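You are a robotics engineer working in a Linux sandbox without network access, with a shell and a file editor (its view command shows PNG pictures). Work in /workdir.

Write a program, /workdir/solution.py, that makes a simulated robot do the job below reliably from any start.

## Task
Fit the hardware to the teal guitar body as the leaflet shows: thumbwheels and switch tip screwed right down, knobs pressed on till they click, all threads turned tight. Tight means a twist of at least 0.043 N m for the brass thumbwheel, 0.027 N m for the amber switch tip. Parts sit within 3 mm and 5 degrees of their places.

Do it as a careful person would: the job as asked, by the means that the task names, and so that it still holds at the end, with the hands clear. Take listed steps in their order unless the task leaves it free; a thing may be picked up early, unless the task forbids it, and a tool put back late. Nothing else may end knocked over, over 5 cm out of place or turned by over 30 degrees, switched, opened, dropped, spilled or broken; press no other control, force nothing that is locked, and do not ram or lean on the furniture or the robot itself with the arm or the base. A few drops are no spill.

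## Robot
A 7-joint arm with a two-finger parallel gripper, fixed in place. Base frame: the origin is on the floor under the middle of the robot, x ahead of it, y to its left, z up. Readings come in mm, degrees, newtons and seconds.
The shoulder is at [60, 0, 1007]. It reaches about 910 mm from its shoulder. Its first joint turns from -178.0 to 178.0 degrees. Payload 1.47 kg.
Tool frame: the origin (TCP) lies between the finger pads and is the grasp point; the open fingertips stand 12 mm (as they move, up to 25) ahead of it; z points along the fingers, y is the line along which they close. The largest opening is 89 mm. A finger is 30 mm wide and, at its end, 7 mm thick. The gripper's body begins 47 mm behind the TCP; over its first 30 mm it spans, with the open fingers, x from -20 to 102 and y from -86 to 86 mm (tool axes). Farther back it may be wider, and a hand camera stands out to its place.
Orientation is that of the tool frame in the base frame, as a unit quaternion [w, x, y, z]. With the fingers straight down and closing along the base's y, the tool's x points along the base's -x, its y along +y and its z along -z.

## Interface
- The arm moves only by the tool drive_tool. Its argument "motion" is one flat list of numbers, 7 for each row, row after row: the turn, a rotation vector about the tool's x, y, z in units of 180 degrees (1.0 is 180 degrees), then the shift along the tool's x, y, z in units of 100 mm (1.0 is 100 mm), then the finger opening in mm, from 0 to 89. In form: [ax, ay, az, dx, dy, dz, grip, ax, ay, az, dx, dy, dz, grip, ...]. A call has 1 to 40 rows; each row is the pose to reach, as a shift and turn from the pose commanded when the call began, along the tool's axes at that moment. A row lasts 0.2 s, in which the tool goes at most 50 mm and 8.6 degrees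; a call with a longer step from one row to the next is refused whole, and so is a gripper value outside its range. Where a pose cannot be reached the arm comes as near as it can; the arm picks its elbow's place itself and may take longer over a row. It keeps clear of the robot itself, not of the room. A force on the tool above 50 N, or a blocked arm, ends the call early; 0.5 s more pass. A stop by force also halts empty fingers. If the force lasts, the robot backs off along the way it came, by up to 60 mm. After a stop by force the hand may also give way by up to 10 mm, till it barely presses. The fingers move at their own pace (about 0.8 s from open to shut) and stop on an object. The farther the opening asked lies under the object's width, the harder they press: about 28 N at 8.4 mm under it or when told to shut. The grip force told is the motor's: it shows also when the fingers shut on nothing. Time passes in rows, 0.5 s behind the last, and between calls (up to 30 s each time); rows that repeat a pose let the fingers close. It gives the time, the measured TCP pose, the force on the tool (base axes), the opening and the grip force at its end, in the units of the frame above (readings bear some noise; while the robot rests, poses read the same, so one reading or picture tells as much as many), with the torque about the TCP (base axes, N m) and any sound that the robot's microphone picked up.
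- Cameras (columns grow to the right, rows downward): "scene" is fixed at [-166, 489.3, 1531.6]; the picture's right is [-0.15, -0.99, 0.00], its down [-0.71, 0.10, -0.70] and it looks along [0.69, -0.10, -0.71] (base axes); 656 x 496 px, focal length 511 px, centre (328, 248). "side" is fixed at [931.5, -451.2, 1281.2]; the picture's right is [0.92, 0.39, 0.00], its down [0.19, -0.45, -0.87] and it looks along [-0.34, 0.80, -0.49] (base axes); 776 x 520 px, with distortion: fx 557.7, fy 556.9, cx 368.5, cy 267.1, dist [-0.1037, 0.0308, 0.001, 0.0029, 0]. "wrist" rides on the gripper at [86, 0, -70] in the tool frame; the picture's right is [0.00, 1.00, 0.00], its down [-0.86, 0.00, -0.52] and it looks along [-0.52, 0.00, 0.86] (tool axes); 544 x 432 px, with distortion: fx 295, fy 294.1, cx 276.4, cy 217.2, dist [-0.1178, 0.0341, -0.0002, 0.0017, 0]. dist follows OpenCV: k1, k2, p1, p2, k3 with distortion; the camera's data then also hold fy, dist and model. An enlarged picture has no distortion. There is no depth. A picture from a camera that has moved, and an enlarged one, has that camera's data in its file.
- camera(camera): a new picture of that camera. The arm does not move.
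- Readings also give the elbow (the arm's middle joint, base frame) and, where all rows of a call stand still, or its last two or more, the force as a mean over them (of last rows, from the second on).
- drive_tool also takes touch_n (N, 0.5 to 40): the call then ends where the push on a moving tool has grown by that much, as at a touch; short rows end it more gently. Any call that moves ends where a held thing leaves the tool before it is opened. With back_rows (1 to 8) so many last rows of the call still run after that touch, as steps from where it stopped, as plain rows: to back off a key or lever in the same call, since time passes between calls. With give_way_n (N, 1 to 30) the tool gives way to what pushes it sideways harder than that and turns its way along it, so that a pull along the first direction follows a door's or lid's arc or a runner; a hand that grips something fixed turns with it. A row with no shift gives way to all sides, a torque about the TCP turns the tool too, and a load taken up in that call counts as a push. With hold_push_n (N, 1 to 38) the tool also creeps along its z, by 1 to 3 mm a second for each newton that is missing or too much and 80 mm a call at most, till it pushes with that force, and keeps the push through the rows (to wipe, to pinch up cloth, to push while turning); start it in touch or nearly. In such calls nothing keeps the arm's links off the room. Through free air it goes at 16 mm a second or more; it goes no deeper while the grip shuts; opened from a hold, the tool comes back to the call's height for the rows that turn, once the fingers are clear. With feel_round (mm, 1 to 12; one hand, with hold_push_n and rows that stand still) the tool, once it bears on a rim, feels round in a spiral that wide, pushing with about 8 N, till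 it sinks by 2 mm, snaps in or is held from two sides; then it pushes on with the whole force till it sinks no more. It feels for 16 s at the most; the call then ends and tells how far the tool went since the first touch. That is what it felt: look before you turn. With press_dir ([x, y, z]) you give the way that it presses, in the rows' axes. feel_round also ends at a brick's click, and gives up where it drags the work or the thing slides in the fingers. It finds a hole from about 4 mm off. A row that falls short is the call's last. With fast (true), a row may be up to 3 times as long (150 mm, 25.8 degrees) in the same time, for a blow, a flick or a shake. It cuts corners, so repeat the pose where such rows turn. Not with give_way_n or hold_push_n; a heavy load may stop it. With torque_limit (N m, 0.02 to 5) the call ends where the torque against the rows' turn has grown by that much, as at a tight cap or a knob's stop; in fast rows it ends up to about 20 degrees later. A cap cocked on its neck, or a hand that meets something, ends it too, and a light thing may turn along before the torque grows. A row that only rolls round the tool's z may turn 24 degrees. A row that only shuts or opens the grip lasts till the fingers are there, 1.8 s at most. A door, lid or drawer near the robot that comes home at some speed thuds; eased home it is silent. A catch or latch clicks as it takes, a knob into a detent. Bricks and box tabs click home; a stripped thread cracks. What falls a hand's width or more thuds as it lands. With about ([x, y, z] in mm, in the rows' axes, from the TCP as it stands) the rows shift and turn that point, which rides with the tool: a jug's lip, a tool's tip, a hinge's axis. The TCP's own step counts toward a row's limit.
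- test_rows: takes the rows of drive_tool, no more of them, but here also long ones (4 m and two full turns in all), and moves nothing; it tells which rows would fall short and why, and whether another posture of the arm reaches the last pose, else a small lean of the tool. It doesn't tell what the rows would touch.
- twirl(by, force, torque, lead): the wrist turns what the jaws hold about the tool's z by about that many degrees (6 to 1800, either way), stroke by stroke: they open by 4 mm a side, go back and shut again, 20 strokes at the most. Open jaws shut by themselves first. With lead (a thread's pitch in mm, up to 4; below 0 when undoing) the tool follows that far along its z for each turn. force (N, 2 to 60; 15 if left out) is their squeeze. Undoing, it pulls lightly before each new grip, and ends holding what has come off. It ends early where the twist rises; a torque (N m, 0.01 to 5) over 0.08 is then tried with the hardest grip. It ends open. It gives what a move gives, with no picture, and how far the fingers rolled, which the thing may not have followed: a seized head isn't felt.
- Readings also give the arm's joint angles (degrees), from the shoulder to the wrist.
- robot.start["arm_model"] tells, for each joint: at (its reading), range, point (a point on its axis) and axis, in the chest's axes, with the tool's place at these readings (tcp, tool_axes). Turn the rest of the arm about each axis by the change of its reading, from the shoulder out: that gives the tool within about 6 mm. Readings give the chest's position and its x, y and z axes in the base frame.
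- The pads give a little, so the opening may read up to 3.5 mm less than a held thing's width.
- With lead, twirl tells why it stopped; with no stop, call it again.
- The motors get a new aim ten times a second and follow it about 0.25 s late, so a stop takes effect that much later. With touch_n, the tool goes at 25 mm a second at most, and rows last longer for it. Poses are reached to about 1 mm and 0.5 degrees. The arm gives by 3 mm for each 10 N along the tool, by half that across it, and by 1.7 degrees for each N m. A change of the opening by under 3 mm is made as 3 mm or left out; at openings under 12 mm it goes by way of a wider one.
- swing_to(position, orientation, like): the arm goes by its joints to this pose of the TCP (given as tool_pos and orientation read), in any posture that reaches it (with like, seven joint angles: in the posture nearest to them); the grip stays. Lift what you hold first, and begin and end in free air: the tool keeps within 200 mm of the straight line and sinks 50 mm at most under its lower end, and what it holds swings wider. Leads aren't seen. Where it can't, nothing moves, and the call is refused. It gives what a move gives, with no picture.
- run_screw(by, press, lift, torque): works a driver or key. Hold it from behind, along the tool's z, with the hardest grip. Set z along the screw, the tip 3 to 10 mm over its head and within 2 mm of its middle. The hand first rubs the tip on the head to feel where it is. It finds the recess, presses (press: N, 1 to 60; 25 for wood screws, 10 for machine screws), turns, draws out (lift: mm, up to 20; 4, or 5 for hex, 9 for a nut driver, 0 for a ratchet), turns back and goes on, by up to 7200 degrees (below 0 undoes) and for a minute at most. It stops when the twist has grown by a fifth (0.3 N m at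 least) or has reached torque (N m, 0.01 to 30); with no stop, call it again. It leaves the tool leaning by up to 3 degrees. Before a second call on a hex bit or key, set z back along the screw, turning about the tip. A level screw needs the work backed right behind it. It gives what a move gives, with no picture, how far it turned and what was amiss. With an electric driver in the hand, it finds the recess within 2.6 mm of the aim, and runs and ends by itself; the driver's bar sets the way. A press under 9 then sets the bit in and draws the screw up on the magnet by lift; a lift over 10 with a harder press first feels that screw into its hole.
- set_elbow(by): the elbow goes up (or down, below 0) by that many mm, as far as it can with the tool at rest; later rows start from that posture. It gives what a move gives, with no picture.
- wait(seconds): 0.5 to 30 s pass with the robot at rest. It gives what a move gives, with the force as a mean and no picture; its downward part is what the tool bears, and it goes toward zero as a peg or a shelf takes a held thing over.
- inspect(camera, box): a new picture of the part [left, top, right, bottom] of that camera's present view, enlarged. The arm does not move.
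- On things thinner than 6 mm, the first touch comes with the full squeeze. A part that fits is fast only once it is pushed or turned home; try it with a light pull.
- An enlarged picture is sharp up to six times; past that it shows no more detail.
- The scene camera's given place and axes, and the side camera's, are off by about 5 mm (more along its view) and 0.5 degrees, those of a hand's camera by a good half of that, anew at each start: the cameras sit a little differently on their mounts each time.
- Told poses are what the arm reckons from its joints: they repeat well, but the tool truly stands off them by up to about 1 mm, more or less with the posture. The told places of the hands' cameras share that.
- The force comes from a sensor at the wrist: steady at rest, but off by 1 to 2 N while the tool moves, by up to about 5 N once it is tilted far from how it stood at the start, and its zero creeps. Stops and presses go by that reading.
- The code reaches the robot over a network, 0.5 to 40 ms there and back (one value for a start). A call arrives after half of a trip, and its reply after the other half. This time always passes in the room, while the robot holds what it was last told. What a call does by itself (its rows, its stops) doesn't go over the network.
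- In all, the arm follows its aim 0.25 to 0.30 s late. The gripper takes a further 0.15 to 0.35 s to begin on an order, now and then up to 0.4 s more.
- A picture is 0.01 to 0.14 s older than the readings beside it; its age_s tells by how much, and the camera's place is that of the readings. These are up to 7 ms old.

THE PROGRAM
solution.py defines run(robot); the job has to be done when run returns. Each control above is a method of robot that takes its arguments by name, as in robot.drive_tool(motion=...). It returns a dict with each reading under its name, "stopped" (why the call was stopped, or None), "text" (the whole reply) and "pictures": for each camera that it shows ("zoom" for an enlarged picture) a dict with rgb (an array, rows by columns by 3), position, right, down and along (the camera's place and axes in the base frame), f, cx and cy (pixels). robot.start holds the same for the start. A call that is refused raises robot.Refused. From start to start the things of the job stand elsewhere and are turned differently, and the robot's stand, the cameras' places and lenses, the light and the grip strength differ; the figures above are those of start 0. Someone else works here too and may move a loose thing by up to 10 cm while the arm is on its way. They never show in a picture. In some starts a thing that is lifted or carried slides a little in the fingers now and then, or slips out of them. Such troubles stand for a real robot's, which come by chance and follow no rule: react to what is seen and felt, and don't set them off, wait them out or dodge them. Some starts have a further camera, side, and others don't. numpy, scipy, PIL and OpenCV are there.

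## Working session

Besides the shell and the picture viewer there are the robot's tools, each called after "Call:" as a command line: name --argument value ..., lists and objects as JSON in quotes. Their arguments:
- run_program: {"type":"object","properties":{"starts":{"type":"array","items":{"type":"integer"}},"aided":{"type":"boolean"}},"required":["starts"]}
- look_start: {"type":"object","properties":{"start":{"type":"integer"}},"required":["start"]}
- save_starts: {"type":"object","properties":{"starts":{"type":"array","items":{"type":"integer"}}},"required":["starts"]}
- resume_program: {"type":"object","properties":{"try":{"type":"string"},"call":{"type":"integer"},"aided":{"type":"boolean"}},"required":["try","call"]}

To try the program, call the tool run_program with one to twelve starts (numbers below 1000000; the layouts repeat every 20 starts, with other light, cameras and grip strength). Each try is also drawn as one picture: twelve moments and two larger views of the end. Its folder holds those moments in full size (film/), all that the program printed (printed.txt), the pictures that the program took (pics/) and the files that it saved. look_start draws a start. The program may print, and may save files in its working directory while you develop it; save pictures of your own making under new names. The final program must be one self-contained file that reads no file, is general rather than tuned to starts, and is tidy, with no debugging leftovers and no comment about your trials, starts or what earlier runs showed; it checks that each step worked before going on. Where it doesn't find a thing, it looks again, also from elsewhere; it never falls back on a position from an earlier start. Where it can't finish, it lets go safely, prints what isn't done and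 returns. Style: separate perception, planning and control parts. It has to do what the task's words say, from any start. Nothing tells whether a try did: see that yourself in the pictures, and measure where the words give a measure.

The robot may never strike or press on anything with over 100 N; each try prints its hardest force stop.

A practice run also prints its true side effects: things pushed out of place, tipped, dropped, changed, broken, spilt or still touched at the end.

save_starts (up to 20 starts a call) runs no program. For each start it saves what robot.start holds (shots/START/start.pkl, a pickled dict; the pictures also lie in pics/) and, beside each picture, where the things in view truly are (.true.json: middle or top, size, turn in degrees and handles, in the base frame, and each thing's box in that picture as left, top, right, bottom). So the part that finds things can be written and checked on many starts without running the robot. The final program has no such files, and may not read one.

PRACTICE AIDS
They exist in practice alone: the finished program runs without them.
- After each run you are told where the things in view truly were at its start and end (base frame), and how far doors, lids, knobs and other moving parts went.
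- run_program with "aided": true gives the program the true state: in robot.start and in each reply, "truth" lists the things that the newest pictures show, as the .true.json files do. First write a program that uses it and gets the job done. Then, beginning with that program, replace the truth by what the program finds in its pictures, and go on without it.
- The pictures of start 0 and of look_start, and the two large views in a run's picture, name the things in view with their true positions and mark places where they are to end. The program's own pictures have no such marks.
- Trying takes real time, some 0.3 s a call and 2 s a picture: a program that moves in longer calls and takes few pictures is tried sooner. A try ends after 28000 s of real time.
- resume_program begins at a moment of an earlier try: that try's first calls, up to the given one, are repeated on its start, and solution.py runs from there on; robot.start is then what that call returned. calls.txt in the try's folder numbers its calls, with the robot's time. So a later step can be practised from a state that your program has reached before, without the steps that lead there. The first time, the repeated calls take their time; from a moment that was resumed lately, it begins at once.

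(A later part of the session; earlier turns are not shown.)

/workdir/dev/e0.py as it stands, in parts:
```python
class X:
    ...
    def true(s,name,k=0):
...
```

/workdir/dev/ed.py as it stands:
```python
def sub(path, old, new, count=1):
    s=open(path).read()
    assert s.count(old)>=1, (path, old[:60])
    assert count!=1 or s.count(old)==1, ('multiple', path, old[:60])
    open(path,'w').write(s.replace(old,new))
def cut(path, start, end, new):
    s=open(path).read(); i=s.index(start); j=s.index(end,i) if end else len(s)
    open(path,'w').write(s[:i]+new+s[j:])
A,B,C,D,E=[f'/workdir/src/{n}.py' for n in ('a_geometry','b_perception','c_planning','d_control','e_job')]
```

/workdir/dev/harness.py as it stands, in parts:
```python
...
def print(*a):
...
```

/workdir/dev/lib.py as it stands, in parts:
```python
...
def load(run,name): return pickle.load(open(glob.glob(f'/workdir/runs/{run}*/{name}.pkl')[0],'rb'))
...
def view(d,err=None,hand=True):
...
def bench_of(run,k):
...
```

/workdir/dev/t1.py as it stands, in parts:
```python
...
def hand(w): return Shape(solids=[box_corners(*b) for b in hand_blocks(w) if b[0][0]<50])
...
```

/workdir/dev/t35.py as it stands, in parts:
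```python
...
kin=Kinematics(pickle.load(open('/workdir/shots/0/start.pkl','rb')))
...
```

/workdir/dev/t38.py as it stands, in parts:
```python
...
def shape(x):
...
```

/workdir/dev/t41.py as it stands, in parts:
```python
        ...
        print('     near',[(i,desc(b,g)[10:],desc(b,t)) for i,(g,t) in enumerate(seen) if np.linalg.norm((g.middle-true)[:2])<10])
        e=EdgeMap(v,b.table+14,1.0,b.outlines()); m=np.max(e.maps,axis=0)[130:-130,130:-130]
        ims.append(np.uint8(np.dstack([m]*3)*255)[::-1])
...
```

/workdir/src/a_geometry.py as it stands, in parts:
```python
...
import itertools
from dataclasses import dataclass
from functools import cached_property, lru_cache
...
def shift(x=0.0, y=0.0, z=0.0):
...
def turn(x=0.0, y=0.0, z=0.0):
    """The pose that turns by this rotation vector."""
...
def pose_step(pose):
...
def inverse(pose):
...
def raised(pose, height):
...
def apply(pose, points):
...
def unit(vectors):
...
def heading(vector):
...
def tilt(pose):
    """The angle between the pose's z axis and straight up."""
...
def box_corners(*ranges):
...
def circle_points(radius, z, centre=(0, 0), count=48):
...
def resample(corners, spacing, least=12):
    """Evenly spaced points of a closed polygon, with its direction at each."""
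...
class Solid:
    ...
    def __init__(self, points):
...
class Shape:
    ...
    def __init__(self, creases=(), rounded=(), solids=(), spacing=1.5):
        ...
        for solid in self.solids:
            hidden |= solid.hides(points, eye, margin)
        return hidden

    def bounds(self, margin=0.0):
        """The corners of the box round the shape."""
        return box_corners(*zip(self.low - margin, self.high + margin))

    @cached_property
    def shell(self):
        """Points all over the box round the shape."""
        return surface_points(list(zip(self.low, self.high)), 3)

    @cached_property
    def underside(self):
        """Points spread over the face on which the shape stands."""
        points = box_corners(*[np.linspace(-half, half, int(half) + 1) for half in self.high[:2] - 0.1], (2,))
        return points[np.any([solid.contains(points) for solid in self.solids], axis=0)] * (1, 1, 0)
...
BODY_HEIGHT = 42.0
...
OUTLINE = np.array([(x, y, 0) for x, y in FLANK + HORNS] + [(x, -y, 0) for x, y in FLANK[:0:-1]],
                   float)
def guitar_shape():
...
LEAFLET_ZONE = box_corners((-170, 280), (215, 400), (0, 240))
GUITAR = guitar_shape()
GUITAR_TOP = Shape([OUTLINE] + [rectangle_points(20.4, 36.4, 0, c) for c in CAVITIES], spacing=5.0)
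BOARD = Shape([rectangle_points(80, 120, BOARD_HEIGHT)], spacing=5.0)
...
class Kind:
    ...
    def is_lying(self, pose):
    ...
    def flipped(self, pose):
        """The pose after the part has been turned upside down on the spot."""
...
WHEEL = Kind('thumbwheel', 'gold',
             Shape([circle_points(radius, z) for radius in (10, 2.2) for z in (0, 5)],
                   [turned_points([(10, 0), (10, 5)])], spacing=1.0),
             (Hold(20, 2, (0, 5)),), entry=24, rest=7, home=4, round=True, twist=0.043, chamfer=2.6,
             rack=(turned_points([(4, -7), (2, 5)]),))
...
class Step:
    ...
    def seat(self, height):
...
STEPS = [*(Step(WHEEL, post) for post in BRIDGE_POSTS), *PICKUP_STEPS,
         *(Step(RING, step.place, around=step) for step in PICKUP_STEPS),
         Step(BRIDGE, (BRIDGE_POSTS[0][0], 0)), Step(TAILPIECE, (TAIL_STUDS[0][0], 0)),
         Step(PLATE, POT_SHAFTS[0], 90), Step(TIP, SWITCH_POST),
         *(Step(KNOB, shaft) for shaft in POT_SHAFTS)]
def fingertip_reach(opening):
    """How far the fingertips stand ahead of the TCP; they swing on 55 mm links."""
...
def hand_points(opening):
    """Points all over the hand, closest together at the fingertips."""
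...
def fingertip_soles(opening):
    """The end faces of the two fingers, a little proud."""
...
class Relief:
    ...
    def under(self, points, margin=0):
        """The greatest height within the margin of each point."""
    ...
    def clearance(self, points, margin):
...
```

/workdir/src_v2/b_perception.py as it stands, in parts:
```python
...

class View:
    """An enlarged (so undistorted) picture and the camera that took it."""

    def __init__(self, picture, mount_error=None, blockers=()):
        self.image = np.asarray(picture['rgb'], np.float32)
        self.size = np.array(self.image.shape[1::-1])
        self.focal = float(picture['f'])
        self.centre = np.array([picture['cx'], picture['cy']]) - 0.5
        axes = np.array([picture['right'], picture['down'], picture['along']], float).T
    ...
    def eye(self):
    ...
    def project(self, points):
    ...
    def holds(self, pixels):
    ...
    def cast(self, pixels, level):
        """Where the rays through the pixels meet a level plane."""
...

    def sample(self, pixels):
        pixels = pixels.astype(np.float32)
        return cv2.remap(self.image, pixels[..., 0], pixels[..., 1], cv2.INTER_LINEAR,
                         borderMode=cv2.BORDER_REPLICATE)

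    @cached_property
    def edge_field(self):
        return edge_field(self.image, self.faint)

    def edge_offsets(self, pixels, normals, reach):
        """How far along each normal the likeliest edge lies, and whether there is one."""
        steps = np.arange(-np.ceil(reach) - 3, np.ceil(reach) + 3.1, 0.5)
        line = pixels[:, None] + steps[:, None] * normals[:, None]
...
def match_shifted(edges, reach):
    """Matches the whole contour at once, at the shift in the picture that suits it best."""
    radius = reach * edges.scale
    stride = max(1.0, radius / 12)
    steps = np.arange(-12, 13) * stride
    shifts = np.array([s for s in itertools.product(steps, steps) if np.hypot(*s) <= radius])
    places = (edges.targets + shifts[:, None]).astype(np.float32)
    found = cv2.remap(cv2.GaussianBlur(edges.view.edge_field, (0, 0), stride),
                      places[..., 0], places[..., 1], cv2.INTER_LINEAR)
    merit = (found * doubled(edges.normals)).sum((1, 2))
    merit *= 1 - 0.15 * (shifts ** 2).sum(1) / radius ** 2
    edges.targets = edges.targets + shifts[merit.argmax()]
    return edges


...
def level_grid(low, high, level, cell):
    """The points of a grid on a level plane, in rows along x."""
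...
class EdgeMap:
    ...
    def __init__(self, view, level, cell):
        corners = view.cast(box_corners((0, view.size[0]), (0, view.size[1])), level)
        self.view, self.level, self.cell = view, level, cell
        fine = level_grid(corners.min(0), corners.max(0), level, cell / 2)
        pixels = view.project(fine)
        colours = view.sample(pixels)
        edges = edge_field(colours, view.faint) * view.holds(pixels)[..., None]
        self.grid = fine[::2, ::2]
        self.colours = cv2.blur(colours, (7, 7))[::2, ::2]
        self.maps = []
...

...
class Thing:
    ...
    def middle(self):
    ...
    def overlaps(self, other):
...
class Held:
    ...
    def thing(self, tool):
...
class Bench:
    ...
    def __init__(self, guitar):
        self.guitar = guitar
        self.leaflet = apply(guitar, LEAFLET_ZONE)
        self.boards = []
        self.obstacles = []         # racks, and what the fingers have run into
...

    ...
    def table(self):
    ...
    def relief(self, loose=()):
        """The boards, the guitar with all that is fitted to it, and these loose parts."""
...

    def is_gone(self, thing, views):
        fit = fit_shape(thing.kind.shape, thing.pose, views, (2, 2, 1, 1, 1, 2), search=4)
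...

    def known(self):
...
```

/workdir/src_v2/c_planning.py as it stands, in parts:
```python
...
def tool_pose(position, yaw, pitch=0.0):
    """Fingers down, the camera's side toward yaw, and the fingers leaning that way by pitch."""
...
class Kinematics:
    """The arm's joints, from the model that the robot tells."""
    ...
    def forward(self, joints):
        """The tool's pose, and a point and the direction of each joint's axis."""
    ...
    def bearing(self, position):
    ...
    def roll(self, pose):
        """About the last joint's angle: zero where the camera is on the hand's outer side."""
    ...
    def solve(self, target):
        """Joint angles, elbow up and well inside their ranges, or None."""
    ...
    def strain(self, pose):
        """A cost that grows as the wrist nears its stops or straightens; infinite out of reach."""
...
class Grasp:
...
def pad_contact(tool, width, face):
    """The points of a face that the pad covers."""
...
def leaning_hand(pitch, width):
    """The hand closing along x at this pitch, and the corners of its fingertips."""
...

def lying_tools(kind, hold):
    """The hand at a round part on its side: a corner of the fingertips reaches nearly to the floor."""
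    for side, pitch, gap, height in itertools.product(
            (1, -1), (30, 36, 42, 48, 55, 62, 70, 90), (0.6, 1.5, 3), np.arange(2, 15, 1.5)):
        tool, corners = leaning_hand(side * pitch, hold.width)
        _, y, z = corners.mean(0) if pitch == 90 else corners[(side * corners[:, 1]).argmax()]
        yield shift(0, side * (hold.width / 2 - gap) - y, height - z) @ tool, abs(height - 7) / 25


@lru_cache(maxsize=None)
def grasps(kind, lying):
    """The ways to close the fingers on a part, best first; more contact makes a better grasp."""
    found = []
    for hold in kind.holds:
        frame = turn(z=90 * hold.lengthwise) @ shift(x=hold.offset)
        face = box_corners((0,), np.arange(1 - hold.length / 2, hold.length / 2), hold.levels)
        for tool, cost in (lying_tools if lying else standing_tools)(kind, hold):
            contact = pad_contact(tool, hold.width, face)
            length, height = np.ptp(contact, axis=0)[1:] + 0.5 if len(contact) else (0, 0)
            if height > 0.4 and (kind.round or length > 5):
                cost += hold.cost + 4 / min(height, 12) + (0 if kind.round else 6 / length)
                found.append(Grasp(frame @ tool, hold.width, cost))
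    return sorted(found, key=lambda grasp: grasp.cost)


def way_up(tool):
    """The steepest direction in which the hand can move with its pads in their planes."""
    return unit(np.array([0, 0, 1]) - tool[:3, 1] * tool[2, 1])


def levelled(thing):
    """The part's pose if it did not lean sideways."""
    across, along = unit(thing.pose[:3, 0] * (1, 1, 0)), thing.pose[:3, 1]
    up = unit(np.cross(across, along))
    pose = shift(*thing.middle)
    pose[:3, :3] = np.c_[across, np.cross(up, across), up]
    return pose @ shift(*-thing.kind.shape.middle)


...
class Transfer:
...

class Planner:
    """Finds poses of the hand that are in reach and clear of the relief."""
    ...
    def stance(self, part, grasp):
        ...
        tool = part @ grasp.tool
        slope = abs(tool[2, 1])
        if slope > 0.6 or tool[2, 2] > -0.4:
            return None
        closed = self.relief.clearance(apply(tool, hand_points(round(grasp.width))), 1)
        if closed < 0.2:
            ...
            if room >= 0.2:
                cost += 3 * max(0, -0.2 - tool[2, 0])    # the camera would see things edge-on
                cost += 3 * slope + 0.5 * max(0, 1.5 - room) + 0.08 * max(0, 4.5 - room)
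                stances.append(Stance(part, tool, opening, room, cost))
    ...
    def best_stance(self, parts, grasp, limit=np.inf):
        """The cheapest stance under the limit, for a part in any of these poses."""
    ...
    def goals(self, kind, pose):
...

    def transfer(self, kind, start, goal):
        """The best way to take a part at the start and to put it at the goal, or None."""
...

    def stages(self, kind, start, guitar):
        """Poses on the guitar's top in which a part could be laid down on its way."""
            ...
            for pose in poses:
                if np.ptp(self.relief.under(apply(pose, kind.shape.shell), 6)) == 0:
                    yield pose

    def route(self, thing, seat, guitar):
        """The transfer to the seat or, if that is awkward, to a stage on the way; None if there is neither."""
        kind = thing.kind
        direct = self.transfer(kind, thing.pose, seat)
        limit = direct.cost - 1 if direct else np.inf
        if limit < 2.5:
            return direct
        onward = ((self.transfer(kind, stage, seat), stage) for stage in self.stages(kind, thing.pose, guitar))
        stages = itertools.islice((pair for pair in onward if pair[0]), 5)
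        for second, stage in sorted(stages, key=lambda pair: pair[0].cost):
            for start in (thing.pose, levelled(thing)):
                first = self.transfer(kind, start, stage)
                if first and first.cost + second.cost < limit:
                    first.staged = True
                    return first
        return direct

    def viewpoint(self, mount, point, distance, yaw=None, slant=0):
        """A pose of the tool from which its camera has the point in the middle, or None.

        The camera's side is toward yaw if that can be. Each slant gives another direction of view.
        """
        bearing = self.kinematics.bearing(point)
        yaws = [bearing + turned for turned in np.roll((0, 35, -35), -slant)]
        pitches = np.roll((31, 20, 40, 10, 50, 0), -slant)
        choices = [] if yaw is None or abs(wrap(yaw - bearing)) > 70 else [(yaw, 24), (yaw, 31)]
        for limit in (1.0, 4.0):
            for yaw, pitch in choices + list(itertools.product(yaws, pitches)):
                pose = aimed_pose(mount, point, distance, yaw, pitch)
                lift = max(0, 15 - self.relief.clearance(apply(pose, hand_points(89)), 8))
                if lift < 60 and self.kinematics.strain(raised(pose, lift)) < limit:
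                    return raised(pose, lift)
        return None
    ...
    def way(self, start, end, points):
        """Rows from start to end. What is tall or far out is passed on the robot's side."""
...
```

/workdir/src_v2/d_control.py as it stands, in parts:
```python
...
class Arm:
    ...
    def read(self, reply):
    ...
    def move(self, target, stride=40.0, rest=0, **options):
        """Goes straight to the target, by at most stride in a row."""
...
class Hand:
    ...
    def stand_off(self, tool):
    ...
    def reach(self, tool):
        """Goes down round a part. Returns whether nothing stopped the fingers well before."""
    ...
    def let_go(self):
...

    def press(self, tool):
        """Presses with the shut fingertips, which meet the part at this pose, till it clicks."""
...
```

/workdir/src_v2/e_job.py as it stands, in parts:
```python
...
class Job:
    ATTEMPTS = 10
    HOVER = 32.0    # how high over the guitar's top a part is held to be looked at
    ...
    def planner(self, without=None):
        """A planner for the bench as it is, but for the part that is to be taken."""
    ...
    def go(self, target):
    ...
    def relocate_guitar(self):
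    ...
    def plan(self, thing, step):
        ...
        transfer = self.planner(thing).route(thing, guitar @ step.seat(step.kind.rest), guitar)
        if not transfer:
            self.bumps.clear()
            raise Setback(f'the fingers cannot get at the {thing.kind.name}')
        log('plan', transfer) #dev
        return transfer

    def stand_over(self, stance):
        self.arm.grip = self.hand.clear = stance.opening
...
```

View /tmp/m.png

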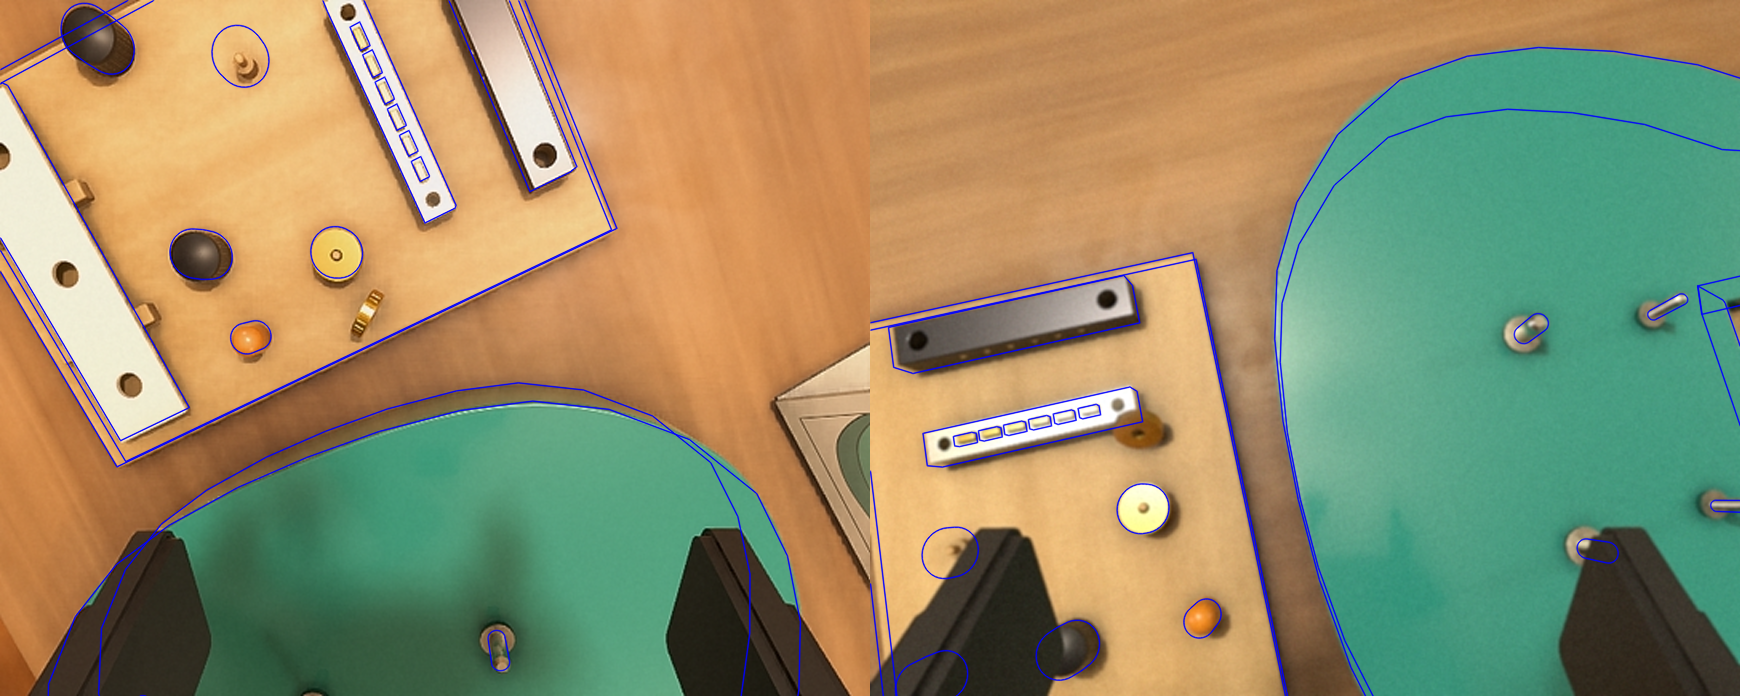

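```bash
cd /workdir && cat > /tmp/e.py <<'E'
exec(open('/workdir/dev/ed.py').read())
cut(B,'''    def __init__(self, view, level, cell, ignored=()):''','''        self.grid = fine[::2, ::2]''','''    def __init__(self, view, level, cell, wanted=None):
        """wanted is a picture that is zero where edges do not count."""
        corners = view.cast(box_corners((0, view.size[0]), (0, view.size[1])), level)
        self.view, self.level, self.cell = view, level, cell
        fine = level_grid(corners.min(0), corners.max(0), level, cell / 2)
        pixels = view.project(fine)
        colours = view.sample(pixels)
        counts = view.holds(pixels) * (1 if wanted is None else sample(wanted, pixels))
        edges = edge_field(colours, view.faint) * counts[..., None]
''')
cut(B,'''    def sample(self, pixels):''','''    @cached_property
    def edge_field''','''    def sample(self, pixels):
        return sample(self.image, pixels)

    def rest(self, rims, solids):
        """A picture that is zero along these rims and on these convex solids, else one."""
        rest = np.ones(self.size[::-1], np.uint8)
        cv2.polylines(rest, [np.int32(self.project(rim)) for rim in rims], True, 0)
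        for points in solids:
            cv2.fillConvexPoly(rest, cv2.convexHull(np.int32(self.project(points))), 0)
        return cv2.erode(rest, np.ones((9, 9)))

''')
sub(B,'''class View:''','''def sample(image, pixels):
    pixels = pixels.astype(np.float32)
    return cv2.remap(image, pixels[..., 0], pixels[..., 1], cv2.INTER_LINEAR, borderMode=cv2.BORDER_REPLICATE)


class View:''')
sub(B,'''    places = (edges.targets + shifts[:, None]).astype(np.float32)
    found = cv2.remap(cv2.GaussianBlur(edges.view.edge_field, (0, 0), stride),
                      places[..., 0], places[..., 1], cv2.INTER_LINEAR)
''','''    found = sample(cv2.GaussianBlur(edges.view.edge_field, (0, 0), stride), edges.targets + shifts[:, None])
''')
cut(B,'''    def outlines(self):''','''    def is_gone(self''','''    def unexplained(self, view):
        """A picture that is zero where the view shows the edges of what is known."""
        rims = [apply(raised(self.guitar, z), OUTLINE) for z in (0, -BODY_HEIGHT)]
        rims += [apply(board, BOARD.points) for board in self.boards]
        shapes = [(GUITAR, self.guitar)] + [(thing.kind.shape, thing.pose) for thing in self.known()]
        solids = [apply(pose, solid.points) for shape, pose in shapes + view.blockers for solid in shape.solids]
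        return view.rest(rims, solids + self.obstacles + [self.leaflet_foot])

''')
sub(B,'''np.mean(heights), 1.0, self.outlines())''','''np.mean(heights), 1.0, self.unexplained(view))''')
sub(B,'''        self.leaflet = apply(guitar, LEAFLET_ZONE)
''','''        self.first_place = guitar[:3, 3]
        self.leaflet, self.leaflet_foot = apply(guitar, LEAFLET_ZONE), apply(guitar, LEAFLET_FOOT)
''')
sub(A,'''GUITAR = guitar_shape()''','''LEAFLET_FOOT = box_corners((-170, 280), (190, 400), (-BODY_HEIGHT,))
GUITAR = guitar_shape()''')

cut(C,'def lying_tools','def way_up','''def lying_tools(kind, hold):
    """The hand at a round part on its side: a corner of the fingertips reaches toward the floor."""
    radius = hold.width / 2
    gaps = [gap for gap in (0.6, 1.5, 3, 5.5) if gap < radius - 3]
    for side, pitch, gap, height in itertools.product(
            (1, -1), (30, 36, 42, 48, 55, 62, 70, 90), gaps, np.arange(2, 15, 1.5)):
        tool, corners = leaning_hand(side * pitch, hold.width)
        _, y, z = corners.mean(0) if pitch == 90 else corners[(side * corners[:, 1]).argmax()]
        cost = abs(height - np.mean(hold.heights)) / 25 + (gap > 3)
        yield shift(0, side * (radius - gap) - y, height - z) @ tool, cost


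def endwise_grasps(kind):
    """Grasps on the two ends of a round part on its side."""
    radius, _, length = kind.shape.high
    for depth, slide in itertools.product((radius - 1, 2.5), (0, -5, 5, -10, 10)):
        tool = shift(slide, depth - fingertip_reach(length), length / 2) @ turn(x=-90)
        yield Grasp(tool, length, 2.5 + abs(slide) / 25 + 1 / depth)


@lru_cache(maxsize=None)
def grasps(kind, lying, inverted):
    """The ways to close the fingers on a part, best first; more contact makes a better grasp."""
    found = list(endwise_grasps(kind)) if lying and kind.rolls else []
    sides = [np.eye(4), kind.flipped(np.eye(4))]
    for hold, side in itertools.product(kind.holds, sides if lying and kind.chamfer else [sides[inverted]]):
        frame = side @ turn(z=90 * hold.lengthwise) @ shift(x=hold.offset)
        face = box_corners((0,), np.arange(1 - hold.length / 2, hold.length / 2), hold.levels)
        for tool, cost in (lying_tools if lying else standing_tools)(kind, hold):
            contact = pad_contact(tool, hold.width, face)
            length, height = np.ptp(contact, axis=0)[1:] + 0.5 if len(contact) else (0, 0)
            if height > 0.4 and (kind.round or length > 5):
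                cost += hold.cost + 4 / min(height, 12) + (0 if kind.round else 6 / length)
                found.append(Grasp(frame @ tool, hold.width, cost))
    return sorted(found, key=lambda grasp: grasp.cost)


''')
cut(C,'    def transfer(self','    def stages(','''    def transfer(self, kind, start, goals):
        """The best way to take a part at the start and to put it at one of the goals, or None."""
        starts = [start @ spin for spin in kind.spins]
        best, limit = None, 12.0
        for grasp in grasps(kind, kind.is_lying(start), tilt(start) >= 135):
            if grasp.cost >= limit:
                break
            fitting = [goal for goal in goals if points_down(goal @ grasp.tool)]
            take = fitting and self.best_stance(starts, grasp, limit - grasp.cost)
            put = take and self.best_stance(fitting, grasp, limit - grasp.cost - take.cost)
            if put:
                best = Transfer(grasp, take, put)
                limit = best.cost - 0.1
        return best

    def is_free(self, points, margin):
        """Whether the points lie over a level patch with nothing on it."""
        return np.ptp(self.relief.under(points, margin)) == 0

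''')
sub(C,'''        slope = abs(tool[2, 1])
        if slope > 0.6 or tool[2, 2] > -0.4:
            return None
''','''        slope = abs(tool[2, 1])
        if not points_down(tool):
            return None
''')
sub(C,'''def way_up(tool):''','''def points_down(tool):
    """Whether the fingers point down, and close about level, well enough to work at the table."""
    return abs(tool[2, 1]) <= 0.6 and tool[2, 2] <= -0.4


def way_up(tool):''')
sub(C,'''                if np.ptp(self.relief.under(apply(pose, kind.shape.shell), 6)) == 0:
                    yield pose
''','''                if self.is_free(apply(pose, kind.shape.shell), 6):
                    yield pose

    def turning_over(self, thing, guitar):
        """The next transfer for a wheel that is not right side up, or None.

        It is let go leaning so that it falls the right way; failing that, it is laid where there is room.
        """
        kind = thing.kind
        places = [guitar @ shift(*spot) for spot in self.STAGES]
        places = [place for place in places if self.is_free(apply(place, circle_points(25, 0)), 10)]
        choices = [[raised(place, height) @ turn(z=yaw) @ turn(x=lean) @ shift(*-kind.shape.middle) @ turn(z=spin)
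                    for place in places for yaw in range(0, 360, 30) for spin in (0, 180)]
                   for lean, height in ((45, 11), (45, 17), (68, 25), (76, 23), (90, 17))]
        choices.append([goal for place in places for goal in self.goals(kind, kind.flipped(place))])
        return next(filter(None, (self.transfer(kind, thing.pose, goals) for goals in choices)), None)
''')
cut(C,'    def route(self','    def viewpoint','''    def route(self, thing, seat, guitar):
        """The transfer to the seat or, if that is awkward, to a stage on the way; None if there is neither."""
        kind = thing.kind
        if kind.chamfer and tilt(thing.pose) > 45:
            return staged(self.turning_over(thing, guitar))
        seats = self.goals(kind, seat)
        direct = self.transfer(kind, thing.pose, seats)
        limit = direct.cost - 1 if direct else np.inf
        if limit < 2.5:
            return direct
        onward = ((self.transfer(kind, stage, seats), stage) for stage in self.stages(kind, thing.pose, guitar))
        stages = itertools.islice((pair for pair in onward if pair[0]), 5)
        for second, stage in sorted(stages, key=lambda pair: pair[0].cost):
            for start in (thing.pose, levelled(thing)):
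                first = self.transfer(kind, start, self.goals(kind, stage))
                if first and first.cost + second.cost < limit:
                    return staged(first)
        return direct

    def shove(self, guitar, point):
        """The shut hand 6 mm off the guitar's flank near the point, and the way to the flank; or None."""
        rim, along = resample(apply(guitar, OUTLINE), 10)
        distances = np.linalg.norm((rim - point)[:, :2], axis=1)
        for k, side in itertools.product(np.argsort(distances), (0, 180)):
            inward = np.cross(along[k], (0, 0, 1))
            tool = tool_pose(rim[k] - 21 * inward + (0, 0, fingertip_reach(0) - 11), heading(inward) + side)
            if distances[k] < 60 and self.relief.clearance(apply(tool, hand_points(0)), 3) > 2 and (
                    self.kinematics.strain(tool) < 2):
                return tool, inward
        return None

''')
sub(C,'''class Planner:''','''def staged(transfer):
    return transfer and replace(transfer, staged=True)


class Planner:''')
sub(A,'import dataclass','import dataclass, replace')
sub(D,'''    def press(self, tool):''','''    def slide(self, way):
        """Pushes what stands beside the fingers gently this way. Returns how far they went."""
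        arm = self.arm
        start = arm.pose
        arm.move(shift(*way) @ arm.aim, stride=3, rest=2, touch_n=15)
        gone = (arm.pose - start)[:3, 3]
        arm.move(shift(*-4 * unit(way)) @ arm.aim, rest=1)
        return gone

    def press(self, tool):''')
sub(E,'''        if not transfer:
            self.bumps.clear()
''','''        if not transfer:
            self.bumps.clear()
            self.make_room(thing)
''')
sub(E,'''    def stand_over(self''','''    def make_room(self, thing):
        """Slides the guitar a little away from a part that lies close beside it."""
        arm, bench = self.arm, self.bench
        shove = thing.middle[2] < bench.guitar[2, 3] - 10 and self.planner().shove(bench.guitar, thing.middle)
        if not shove:
            return
        tool, inward = shove
        length = min(20, 40 - np.linalg.norm(bench.guitar[:3, 3] - bench.first_place))
        if length > 5:
            arm.grip = self.hand.clear = 0.0
            self.go(self.hand.stand_off(tool))
            if self.hand.reach(tool):
                bench.guitar = shift(*self.hand.slide((6 + length) * inward) - 6 * inward) @ bench.guitar
            self.hand.let_go()
            self.relocate_guitar()

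    def stand_over(self''')
sub(E,'ATTEMPTS = 10','ATTEMPTS = 14')
E
python3 /tmp/e.py; grep -n "transfer(\|grasps(" dev/t2[12].py dev/t35.py; sed -i 's/e=EdgeMap(v,b.table+14,1.0,b.outlines())/e=EdgeMap(v,b.table+14,1.0,b.unexplained(v))/' dev/t41.py; python3 dev/t41.py | grep -v near; cat > dev/t42.py <<'E'
exec(open('/workdir/dev/lib.py').read())
def show_t(r,kin):
    if not r: return r
    return f"{'STAGED '*r.staged}w{r.grasp.width:.0f} c{r.cost:.1f} o{r.take.opening}/{r.put.opening} p{np.degrees(np.arcsin(r.take.tool[2,0])):.0f}/{np.degrees(np.arcsin(r.put.tool[2,0])):.0f} r{kin.roll(r.take.tool):.0f}/{kin.roll(r.put.tool):.0f} tilt{tilt(r.put.part):.0f} room{r.take.clearance:.1f}/{r.put.clearance:.1f} at{np.round(apply(inverse(b.guitar),r.put.part[:3,3]))}"
start=pickle.load(open('/workdir/shots/0/start.pkl','rb'))
for run in ('024_start59','024_start54','024_start56','023_start47'):
    b=bench_of(run,1) if run!='024_start56' else bench_of(run,0); kin=Kinematics(start)
    for name,pose in (('inv top',WHEEL.flipped(shift(21,-95,0))),('inv stage',WHEEL.flipped(shift(-135,95,0))),('inv table',WHEEL.flipped(shift(-230,-150,-42))),('edge',shift(-243,41,-24)@turn(z=40)@turn(x=90)),('lean',shift(21,-95,10)@turn(z=100)@turn(x=124))):
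        t=Thing(WHEEL,b.guitar@pose); p=Planner(kin,b.relief([x for x in b.loose if not x.overlaps(t)])); t0=time.process_time()
        print(run,name,show_t(p.route(t,b.guitar@STEPS[1].seat(7),b.guitar),kin),round(time.process_time()-t0,1))
E
python3 dev/t42.py
```

```text
024_start56 33 true [-243.   41.  -25.] ['(-242.0,40.9,-24.0 t90 s0.61)', '(-268.3,37.5,-31.5 t0 s0.96)', '(-278.2,116.5,-18.2 t78 s0.78)'] 2.6 16
024_start56 35 true [-243.   41.  -25.] ['(-270.6,39.6,-29.9 t16 s1.00)', '(-334.3,68.6,-19.6 t78 s0.66)'] 2.4 18
024_start56 38 true [-243.   41.  -25.] ['(-268.6,38.9,-24.5 t0 s0.85)', '(-242.3,41.0,-24.0 t90 s0.75)'] 1.9 12
024_start56 46 true [-243.   41.  -25.] ['(-268.8,39.2,-24.5 t0 s1.00)', '(-243.0,40.9,-24.0 t90 s0.62)'] 2.4 17
024_start56 48 true [-243.   41.  -25.] ['(-268.6,38.9,-24.5 t0 s0.85)', '(-336.3,-182.5,-22.8 t44 s0.53)'] 3.1 16
024_start55 56 true [-261.   43.  -25.] ['(-262.6,11.1,-24.5 t0 s0.84)'] 2.6 11
024_start55 58 true [-261.   43.  -25.] ['(-263.3,11.1,-24.5 t0 s0.84)', '(-261.0,40.9,-33.1 t56 s0.69)'] 2.1 6
024_start55 61 true [-261.   43.  -25.] ['(-263.0,11.1,-24.5 t0 s1.00)', '(-259.6,42.6,-24.5 t0 s0.57)'] 2.3 14
024_start59 inv top STAGED w20 c2.0 o32/32 p0/0 r-4/2 tilt180 room1.0/2.5 at[120.  90.   6.] 1.9
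024_start59 inv stage STAGED w20 c2.0 o32/32 p0/0 r-0/2 tilt180 room1.0/2.5 at[120.  90.   6.] 1.7
024_start59 inv table STAGED w20 c2.0 o32/32 p-0/0 r-5/2 tilt180 room1.0/2.5 at[120.  90.   6.] 1.5
024_start59 edge STAGED w20 c2.8 o32/32 p20/-25 r-13/11 tilt45 room3.0/1.5 at[111. -88.   9.] 1.1
024_start59 lean STAGED w20 c3.3 o32/32 p-14/65 r74/106 tilt45 room1.5/2.9 at[-137.   95.    9.] 0.5
024_start54 inv top STAGED w20 c2.0 o32/32 p-0/-0 r-3/3 tilt180 room1.0/2.5 at[-135.   95.    6.] 1.7
024_start54 inv stage STAGED w20 c2.0 o32/32 p-0/-0 r3/3 tilt180 room1.0/2.5 at[-135.   95.    6.] 1.7
024_start54 inv table STAGED w20 c2.0 o32/32 p-0/-0 r7/3 tilt180 room1.0/2.5 at[-135.   95.    6.] 1.6
024_start54 edge STAGED w20 c5.1 o25/32 p-20/-65 r-25/59 tilt45 room1.6/1.5 at[112. -90.   9.] 0.4
024_start54 lean STAGED w20 c3.2 o32/32 p-14/65 r60/-96 tilt45 room1.5/2.9 at[-58. 105.   9.] 0.5
024_start56 inv top STAGED w20 c2.0 o32/32 p0/0 r-0/-2 tilt180 room1.0/2.5 at[120.  90.   6.] 1.9
024_start56 inv stage STAGED w20 c2.0 o32/32 p0/0 r-5/-2 tilt180 room1.0/2.5 at[120.  90.   6.] 1.8
024_start56 inv table STAGED w20 c2.0 o32/32 p-0/0 r7/-2 tilt180 room1.0/2.5 at[120.  90.   6.] 1.6
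024_start56 edge STAGED w20 c3.0 o32/32 p-0/-45 r-2/28 tilt45 room3.0/3.6 at[111. -88.   9.] 0.5
024_start56 lean STAGED w20 c3.2 o32/32 p-14/65 r92/117 tilt45 room1.5/2.9 at[-137.   95.    9.] 0.5
023_start47 inv top STAGED w20 c2.0 o32/32 p0/0 r3/-0 tilt180 room1.0/2.5 at[-60. 105.   6.] 1.9
023_start47 inv stage STAGED w20 c2.0 o32/32 p0/0 r7/-0 tilt180 room1.0/2.5 at[-60. 105.   6.] 1.8
023_start47 inv table STAGED w20 c2.0 o32/32 p0/0 r-4/-0 tilt180 room1.0/2.5 at[-60. 105.   6.] 1.6
023_start47 edge STAGED w20 c2.5 o32/32 p20/-25 r-22/7 tilt45 room3.0/1.5 at[111. -88.   9.] 1.1
023_start47 lean STAGED w20 c3.2 o32/32 p62/-17 r-114/7 tilt45 room2.6/1.9 at[111. -88.   9.] 0.6
```

```bash
cd /workdir && cat > /tmp/a.py <<'E'
exec(open('/workdir/dev/lib.py').read())
start=pickle.load(open('/workdir/shots/0/start.pkl','rb')); b=bench_of('024_start59',1); kin=Kinematics(start); p=Planner(kin,b.relief())
inv=WHEEL.flipped(np.eye(4)); rows=[]
for g in grasps(WHEEL,False,True):
    t=inv@g.tool; pitch=round(np.degrees(np.arcsin(t[2,0]))); pts=apply(t,hand_points(32)); 
    if abs(pitch)<40 or pts[:,2].min()<0.2 and pitch>0: continue
    tips=apply(t,np.vstack(fingertip_soles(20)))[:,2].min()
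    if tips<0.5 or tips>1.5: continue
    out=[]
    for lean in (68,76,90):
        for spin in (0,180):
            q=turn(x=lean)@shift(z=-2.5)@turn(z=spin)@g.tool
            if points_down(q): out.append((lean,round(np.degrees(np.arcsin(q[2,0]))),round(-apply(q,np.vstack(fingertip_soles(20)))[:,2].min(),1),round(-apply(q,hand_points(32))[:,2].min(),1)))
    print(pitch,round(tips,1),round(g.cost,1),'mid in tool',np.round(apply(inverse(t),(0,0,2.5)),1),out)
for pitch in (42,55,62,-45,-50,-57):
    print(pitch,[[round(kin.strain(tool_pose(apply(b.guitar,(*s,30)),kin.bearing(apply(b.guitar,(*s,0)))+y,pitch)),1) for y in range(-120,121,30)] for s in p.STAGES[::3]])
E
python3 /tmp/a.py | sed 's/np.float64//g'
```

```text
42 0.9 2.0 mid in tool [-13.5  -0.   23.7] [(76, -62, (25.6), (66.8)), (90, -48, (21.7), (34.7))]
-42 0.9 2.0 mid in tool [13.5 -0.  23.7] [(76, 62, (25.6), (25.6)), (90, 48, (21.7), (21.8))]
42 1.4 2.3 mid in tool [-13.9  -0.   24. ] [(76, -62, (25.8), (67.0)), (90, -48, (21.8), (34.8))]
-42 1.4 2.3 mid in tool [13.9 -0.  24. ] [(76, 62, (25.8), (25.8)), (90, 48, (21.8), (21.9))]
55 0.8 2.5 mid in tool [-14.  -0.  23.] [(68, -57, (25.1), (56.5)), (76, -49, (22.9), (37.9)), (90, -35, (17.9), (17.9))]
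55 1.3 2.5 mid in tool [-14.2  -0.   23.5] [(68, -57, (25.0), (56.3)), (76, -49, (22.7), (37.7)), (90, -35, (17.5), (17.6))]
-55 0.8 2.5 mid in tool [14. -0. 23.] [(68, 57, (25.1), (25.2)), (76, 49, (22.9), (22.9)), (90, 35, (17.9), (17.9))]
-55 1.3 2.5 mid in tool [14.2 -0.  23.5] [(68, 57, (25.0), (25.0)), (76, 49, (22.7), (22.7)), (90, 35, (17.5), (17.6))]
55 0.8 9.0 mid in tool [-15.7  -0.   20.5] [(68, -57, (27.9), (59.3)), (76, -49, (25.8), (40.8)), (90, -35, (20.9), (20.9))]
-55 0.8 9.0 mid in tool [15.7 -0.  20.5] [(68, 57, (27.9), (27.9)), (76, 49, (25.8), (25.8)), (90, 35, (20.9), (20.9))]
42 [[(0.5), (0.5), (0.6), inf, (3.0), inf, (0.6), (0.5), (0.5)], [(0.5), (0.5), (0.6), inf, (3.0), inf, (0.6), (0.5), (0.5)]]
55 [[(0.5), (0.6), (0.8), inf, (3.0), inf, (0.8), (0.6), (0.5)], [(0.5), (0.6), (0.8), inf, (3.0), inf, (0.8), (0.6), (0.5)]]
62 [[(0.5), (0.6), (0.9), inf, (3.0), inf, (0.9), (0.6), (0.5)], [(0.5), (0.6), (0.9), inf, (3.0), inf, (0.9), (0.6), (0.5)]]
-45 [[(0.4), (0.2), (0.1), (0.0), inf, (0.0), (0.1), (0.2), (0.4)], [(0.4), (0.2), (0.1), (0.0), inf, (0.0), (0.1), (0.2), (0.4)]]
-50 [[(0.4), (0.2), (0.1), inf, inf, inf, (0.1), (0.2), (0.4)], [(0.4), (0.2), (0.1), (0.0), inf, (0.0), (0.1), (0.2), (0.4)]]
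-57 [[(0.5), (0.2), (0.1), inf, inf, inf, (0.1), (0.2), (0.5)], [(0.5), (0.2), (0.1), inf, inf, inf, (0.1), (0.2), (0.5)]]
```

```bash
cd /workdir && cat > /tmp/a.py <<'E'
exec(open('/workdir/dev/lib.py').read())
start=pickle.load(open('/workdir/shots/0/start.pkl','rb')); b=bench_of('024_start59',1); kin=Kinematics(start); p=Planner(kin,b.relief())
for pitch in (76,82,86):
  for y in (60,75,90,105,120):
    pt=apply(b.guitar,(-135,95,17)); t=tool_pose(pt,kin.bearing(pt)-y,pitch); q=kin.solve(t)
    if q is None: print(pitch,y,None); continue
    _,P,Ax=kin.forward(q); print(pitch,y,np.round(q),round(kin.strain(t),1),'z over table',np.round(P[3:,2]-b.table),'dist',np.round(np.linalg.norm(P[4:]-pt,axis=1)))
print(kin.low,kin.high)
import json
for s in range(20):
    T={}
    for f in glob.glob(f'/workdir/shots/{s}/pics/*.true.json'):
        d=json.load(open(f)); d=d['things'] if isinstance(d,dict) else d
        for t in d:
            if 'centre' in t or 'middle' in t: T[t['name']+str(np.round(t.get('centre',t.get('middle')),-1))]=t
    g=[t for t in T.values() if 'guitar' in t['name']][0]; c=np.array(g.get('centre',g.get('middle')))
    print(s,[(t['name'][-10:],int(np.hypot(*(np.array(t['centre'])-c)[:2])),int(t['centre'][2]+t['size'][2]/2-740)) for t in T.values() if t['centre'][2]>735 and t['size'][2]>26 and not any(k in t['name'] for k in('guitar','leaflet','pickup')) and np.hypot(*(np.array(t['centre'])-c)[:2])<800])
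E
python3 /tmp/a.py | sed 's/np.float64//g'
```

```text
76 60 [ 90.  38.  -8. 118. -87.  71. 155.] inf z over table [465. 185. 185.  95.] dist [258. 258. 150.]
76 75 [ 91.  45.  -9. 105. -70.  78. 148.] 0.8 z over table [436. 181. 181.  95.] dist [258. 258. 150.]
76 90 [ 90.  54.  -9.  89. -56.  89. 143.] 0.6 z over table [398. 178. 178.  95.] dist [258. 258. 150.]
76 105 [ 87.  64. -10.  68. -46. 102. 139.] 0.5 z over table [347. 175. 175.  95.] dist [258. 258. 150.]
76 120 None
82 60 [ 91.  42.  -8. 116. -88.  77. 158.] inf z over table [450. 163. 163.  80.] dist [258. 258. 150.]
82 75 [ 92.  49.  -9. 102. -71.  83. 150.] 0.8 z over table [419. 159. 159.  80.] dist [258. 258. 150.]
82 90 [ 91.  58. -10.  85. -58.  93. 144.] 0.7 z over table [379. 154. 154.  80.] dist [258. 258. 150.]
82 105 [ 88.  70. -11.  63. -48. 107. 138.] 0.6 z over table [321. 149. 149.  80.] dist [258. 258. 150.]
82 120 None
86 60 [ 91.  45.  -7. 115. -89.  81. 159.] inf z over table [439. 147. 147.  70.] dist [258. 258. 150.]
86 75 [ 93.  52.  -9. 101. -72.  87. 151.] 0.8 z over table [407. 143. 143.  69.] dist [258. 258. 150.]
86 90 [ 92.  61. -11.  83. -59.  96. 144.] 0.7 z over table [365. 138. 138.  70.] dist [258. 258. 150.]
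86 105 [ 89.  73. -12.  60. -50. 110. 137.] 0.6 z over table [303. 132. 132.  69.] dist [258. 258. 150.]
86 120 None
[-175. -116. -175.   -3. -175.  -95. -175.] [175. 118. 175. 181. 175. 178. 175.]
0 []
1 []
2 []
3 []
4 []
5 []
6 []
7 []
8 []
9 []
10 []
11 []
12 []
13 []
14 []
15 []
16 []
17 []
18 []
19 []
```

```bash
cd /workdir && cat > /tmp/e.py <<'E'
exec(open('/workdir/dev/ed.py').read())
sub(C,'''and tool[2, 2] <= -0.4''','''and tool[2, 2] < -0.05''')
sub(C,'''                cost += 3 * slope + 0.5''','''                cost += 7 * (tool[2, 2] > -0.4)    # a nearly level hand is the last resort
                cost += 3 * slope + 0.5''')
sub(C,'''((45, 11), (45, 17), (68, 25), (76, 23), (90, 17))]''','''((45, 11), (45, 17), (96, 11.5))]''')
sub(C,'''        It is let go leaning so that it falls the right way; failing that, it is laid where there is room.
''','''        It is let go leaning so that it falls the right way. One that is upside down is first stood on edge,
        and before that laid where there is room, if need be.
''')
sub(C,'''max(0, -0.2 - tool[2, 0])    # the camera would see things edge-on''','''max(0, -0.2 - tool[2, 0])     # the camera would see things edge-on''')
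E
python3 /tmp/e.py; python3 dev/t42.py
```

```text
024_start59 inv top STAGED w20 c9.8 o32/32 p0/84 r-4/107 tilt96 room1.0/2.4 at[-137.   95.   12.] 2.7
024_start59 inv stage STAGED w20 c9.8 o32/32 p0/84 r-0/107 tilt96 room1.0/2.4 at[-137.   95.   12.] 2.3
024_start59 inv table STAGED w20 c9.8 o32/32 p0/84 r25/107 tilt96 room1.0/2.4 at[-137.   95.   12.] 2.1
024_start59 edge STAGED w20 c2.8 o32/32 p20/-25 r-13/11 tilt45 room3.0/1.5 at[111. -88.   9.] 1.6
024_start59 lean STAGED w20 c3.3 o32/32 p-14/65 r74/106 tilt45 room1.5/2.9 at[-137.   95.    9.] 1.4
024_start54 inv top STAGED w20 c9.9 o32/32 p-0/84 r-3/95 tilt96 room1.0/2.4 at[-137.   95.   12.] 2.5
024_start54 inv stage STAGED w20 c9.9 o32/32 p-0/84 r3/95 tilt96 room1.0/2.4 at[-137.   95.   12.] 2.3
024_start54 inv table STAGED w20 c9.9 o32/32 p-0/84 r7/95 tilt96 room1.0/2.4 at[-137.   95.   12.] 2.1
024_start54 edge STAGED w20 c5.1 o25/32 p-20/-65 r-25/59 tilt45 room1.6/1.5 at[112. -90.   9.] 0.5
024_start54 lean STAGED w20 c3.2 o32/32 p-14/65 r60/-96 tilt45 room1.5/2.9 at[-58. 105.   9.] 1.4
024_start56 inv top STAGED w20 c2.0 o32/32 p0/0 r-0/-2 tilt180 room1.0/2.5 at[120.  90.   6.] 2.8
024_start56 inv stage STAGED w20 c2.0 o32/32 p0/0 r-5/-2 tilt180 room1.0/2.5 at[120.  90.   6.] 2.7
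024_start56 inv table STAGED w20 c2.0 o32/32 p-0/0 r7/-2 tilt180 room1.0/2.5 at[120.  90.   6.] 2.4
024_start56 edge STAGED w20 c3.0 o32/32 p-0/-45 r-2/28 tilt45 room3.0/3.6 at[111. -88.   9.] 0.6
024_start56 lean STAGED w20 c3.2 o32/32 p-14/65 r92/117 tilt45 room1.5/2.9 at[-137.   95.    9.] 1.4
023_start47 inv top STAGED w20 c9.8 o32/32 p0/84 r3/99 tilt96 room1.0/2.4 at[-137.   95.   12.] 2.4
023_start47 inv stage STAGED w20 c9.8 o32/32 p0/84 r7/99 tilt96 room1.0/2.4 at[-137.   95.   12.] 2.3
023_start47 inv table STAGED w20 c9.8 o32/32 p0/84 r-4/99 tilt96 room1.0/2.4 at[-137.   95.   12.] 2.2
023_start47 edge STAGED w20 c2.5 o32/32 p20/-25 r-22/7 tilt45 room3.0/1.5 at[111. -88.   9.] 1.3
023_start47 lean STAGED w20 c3.2 o32/32 p62/-17 r-114/7 tilt45 room2.6/1.9 at[111. -88.   9.] 1.5
```

```bash
cd /workdir && cat dev/t22.py | head -30; cat dev/par.sh; cat > /tmp/a.py <<'E'
exec(open('/workdir/dev/lib.py').read())
start=pickle.load(open('/workdir/shots/0/start.pkl','rb')); b=bench_of('024_start56',0); kin=Kinematics(start); p=Planner(kin,b.relief(b.loose))
print(pose_step(b.guitar))
for s in p.STAGES:
  pt=apply(b.guitar,(*s,17)); print(s,round(np.hypot(*(pt-kin.shoulder)[:2])),[ (y,round(kin.strain(raised(tool_pose(pt,kin.bearing(pt)-y,84),60)),1),round(p.relief.clearance(apply(tool_pose(pt,kin.bearing(pt)-y,84),hand_points(32)),3))) for y in (-105,-90,-75,75,90,105)])
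E
python3 /tmp/a.py | sed 's/np.float64//g'
```

```text
from lib import *
kin=Kinematics(pickle.load(open('/workdir/shots/0/start.pkl','rb')))
for s in map(int,sys.argv[1:]):
    G,boards,L=pickle.load(open(f'/tmp/bench{s}.pkl','rb')); b=Bench(G); b.boards=boards; b.loose=[Thing(KINDS[k],p,sc) for k,p,sc in L]; out=[]
    for st in STEPS:
        t=b.best(st.kind)
        if t is None: out.append('none'); continue
        b.loose.remove(t); t0=time.time(); r=Planner(kin,b.relief(b.loose)).route(t,G@st.seat(st.kind.rest),G); b.fitted[st]=st.seat(st.kind.home)
        n=st.kind.name.split()[-1][:4]
        if r is None: out.append(n+' NOPLAN'); continue
        if r.cost>1.9 or r.staged or time.time()-t0>2 or s==24:
            lo=apply(r.grasp.tool,box_corners((-15,15),(0,),(fingertip_reach(r.grasp.width),)))[:,2].min()
            out.append(f"{n}{' STAGED'*r.staged} w{r.grasp.width:.0f} f{lo:.1f} c{r.cost:.1f} o{r.take.opening}/{r.put.opening} p{180-tilt(r.take.tool):.0f}/{180-tilt(r.put.tool):.0f} r{kin.roll(r.take.tool):.0f}/{kin.roll(r.put.tool):.0f} {time.time()-t0:.0f}s")
    print(s,' | '.join(out),flush=True)
#!/bin/bash
cd /workdir/dev; export OMP_NUM_THREADS=1
python3 $1.py 20 21 22 23 24 25 26 27 > /tmp/a.txt 2>&1 &  python3 $1.py 28 29 30 31 34 37 38 39 > /tmp/b.txt 2>&1; wait; cat /tmp/a.txt /tmp/b.txt
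[465.66 107.98 781.63  -0.    -0.   -89.26]
(-135, 95) 556 [(-105, (0.5), -248), (-90, (0.6), -244), (-75, (0.8), -17), (75, (0.8), -16), (90, (0.6), -16), (105, (0.5), -16)]
(-60, 105) 537 [(-105, (0.6), -248), (-90, (0.7), -240), (-75, (0.8), -16), (75, (0.8), -35), (90, (0.7), -16), (105, (0.6), -16)]
(110, -90) 317 [(-105, inf, -16), (-90, inf, -16), (-75, inf, -16), (75, inf, -19), (90, inf, -28), (105, inf, -26)]
(120, 90) 497 [(-105, (0.6), -16), (-90, (0.7), -16), (-75, (0.8), -16), (75, (0.8), -19), (90, (0.7), -19), (105, (0.6), -234)]
```

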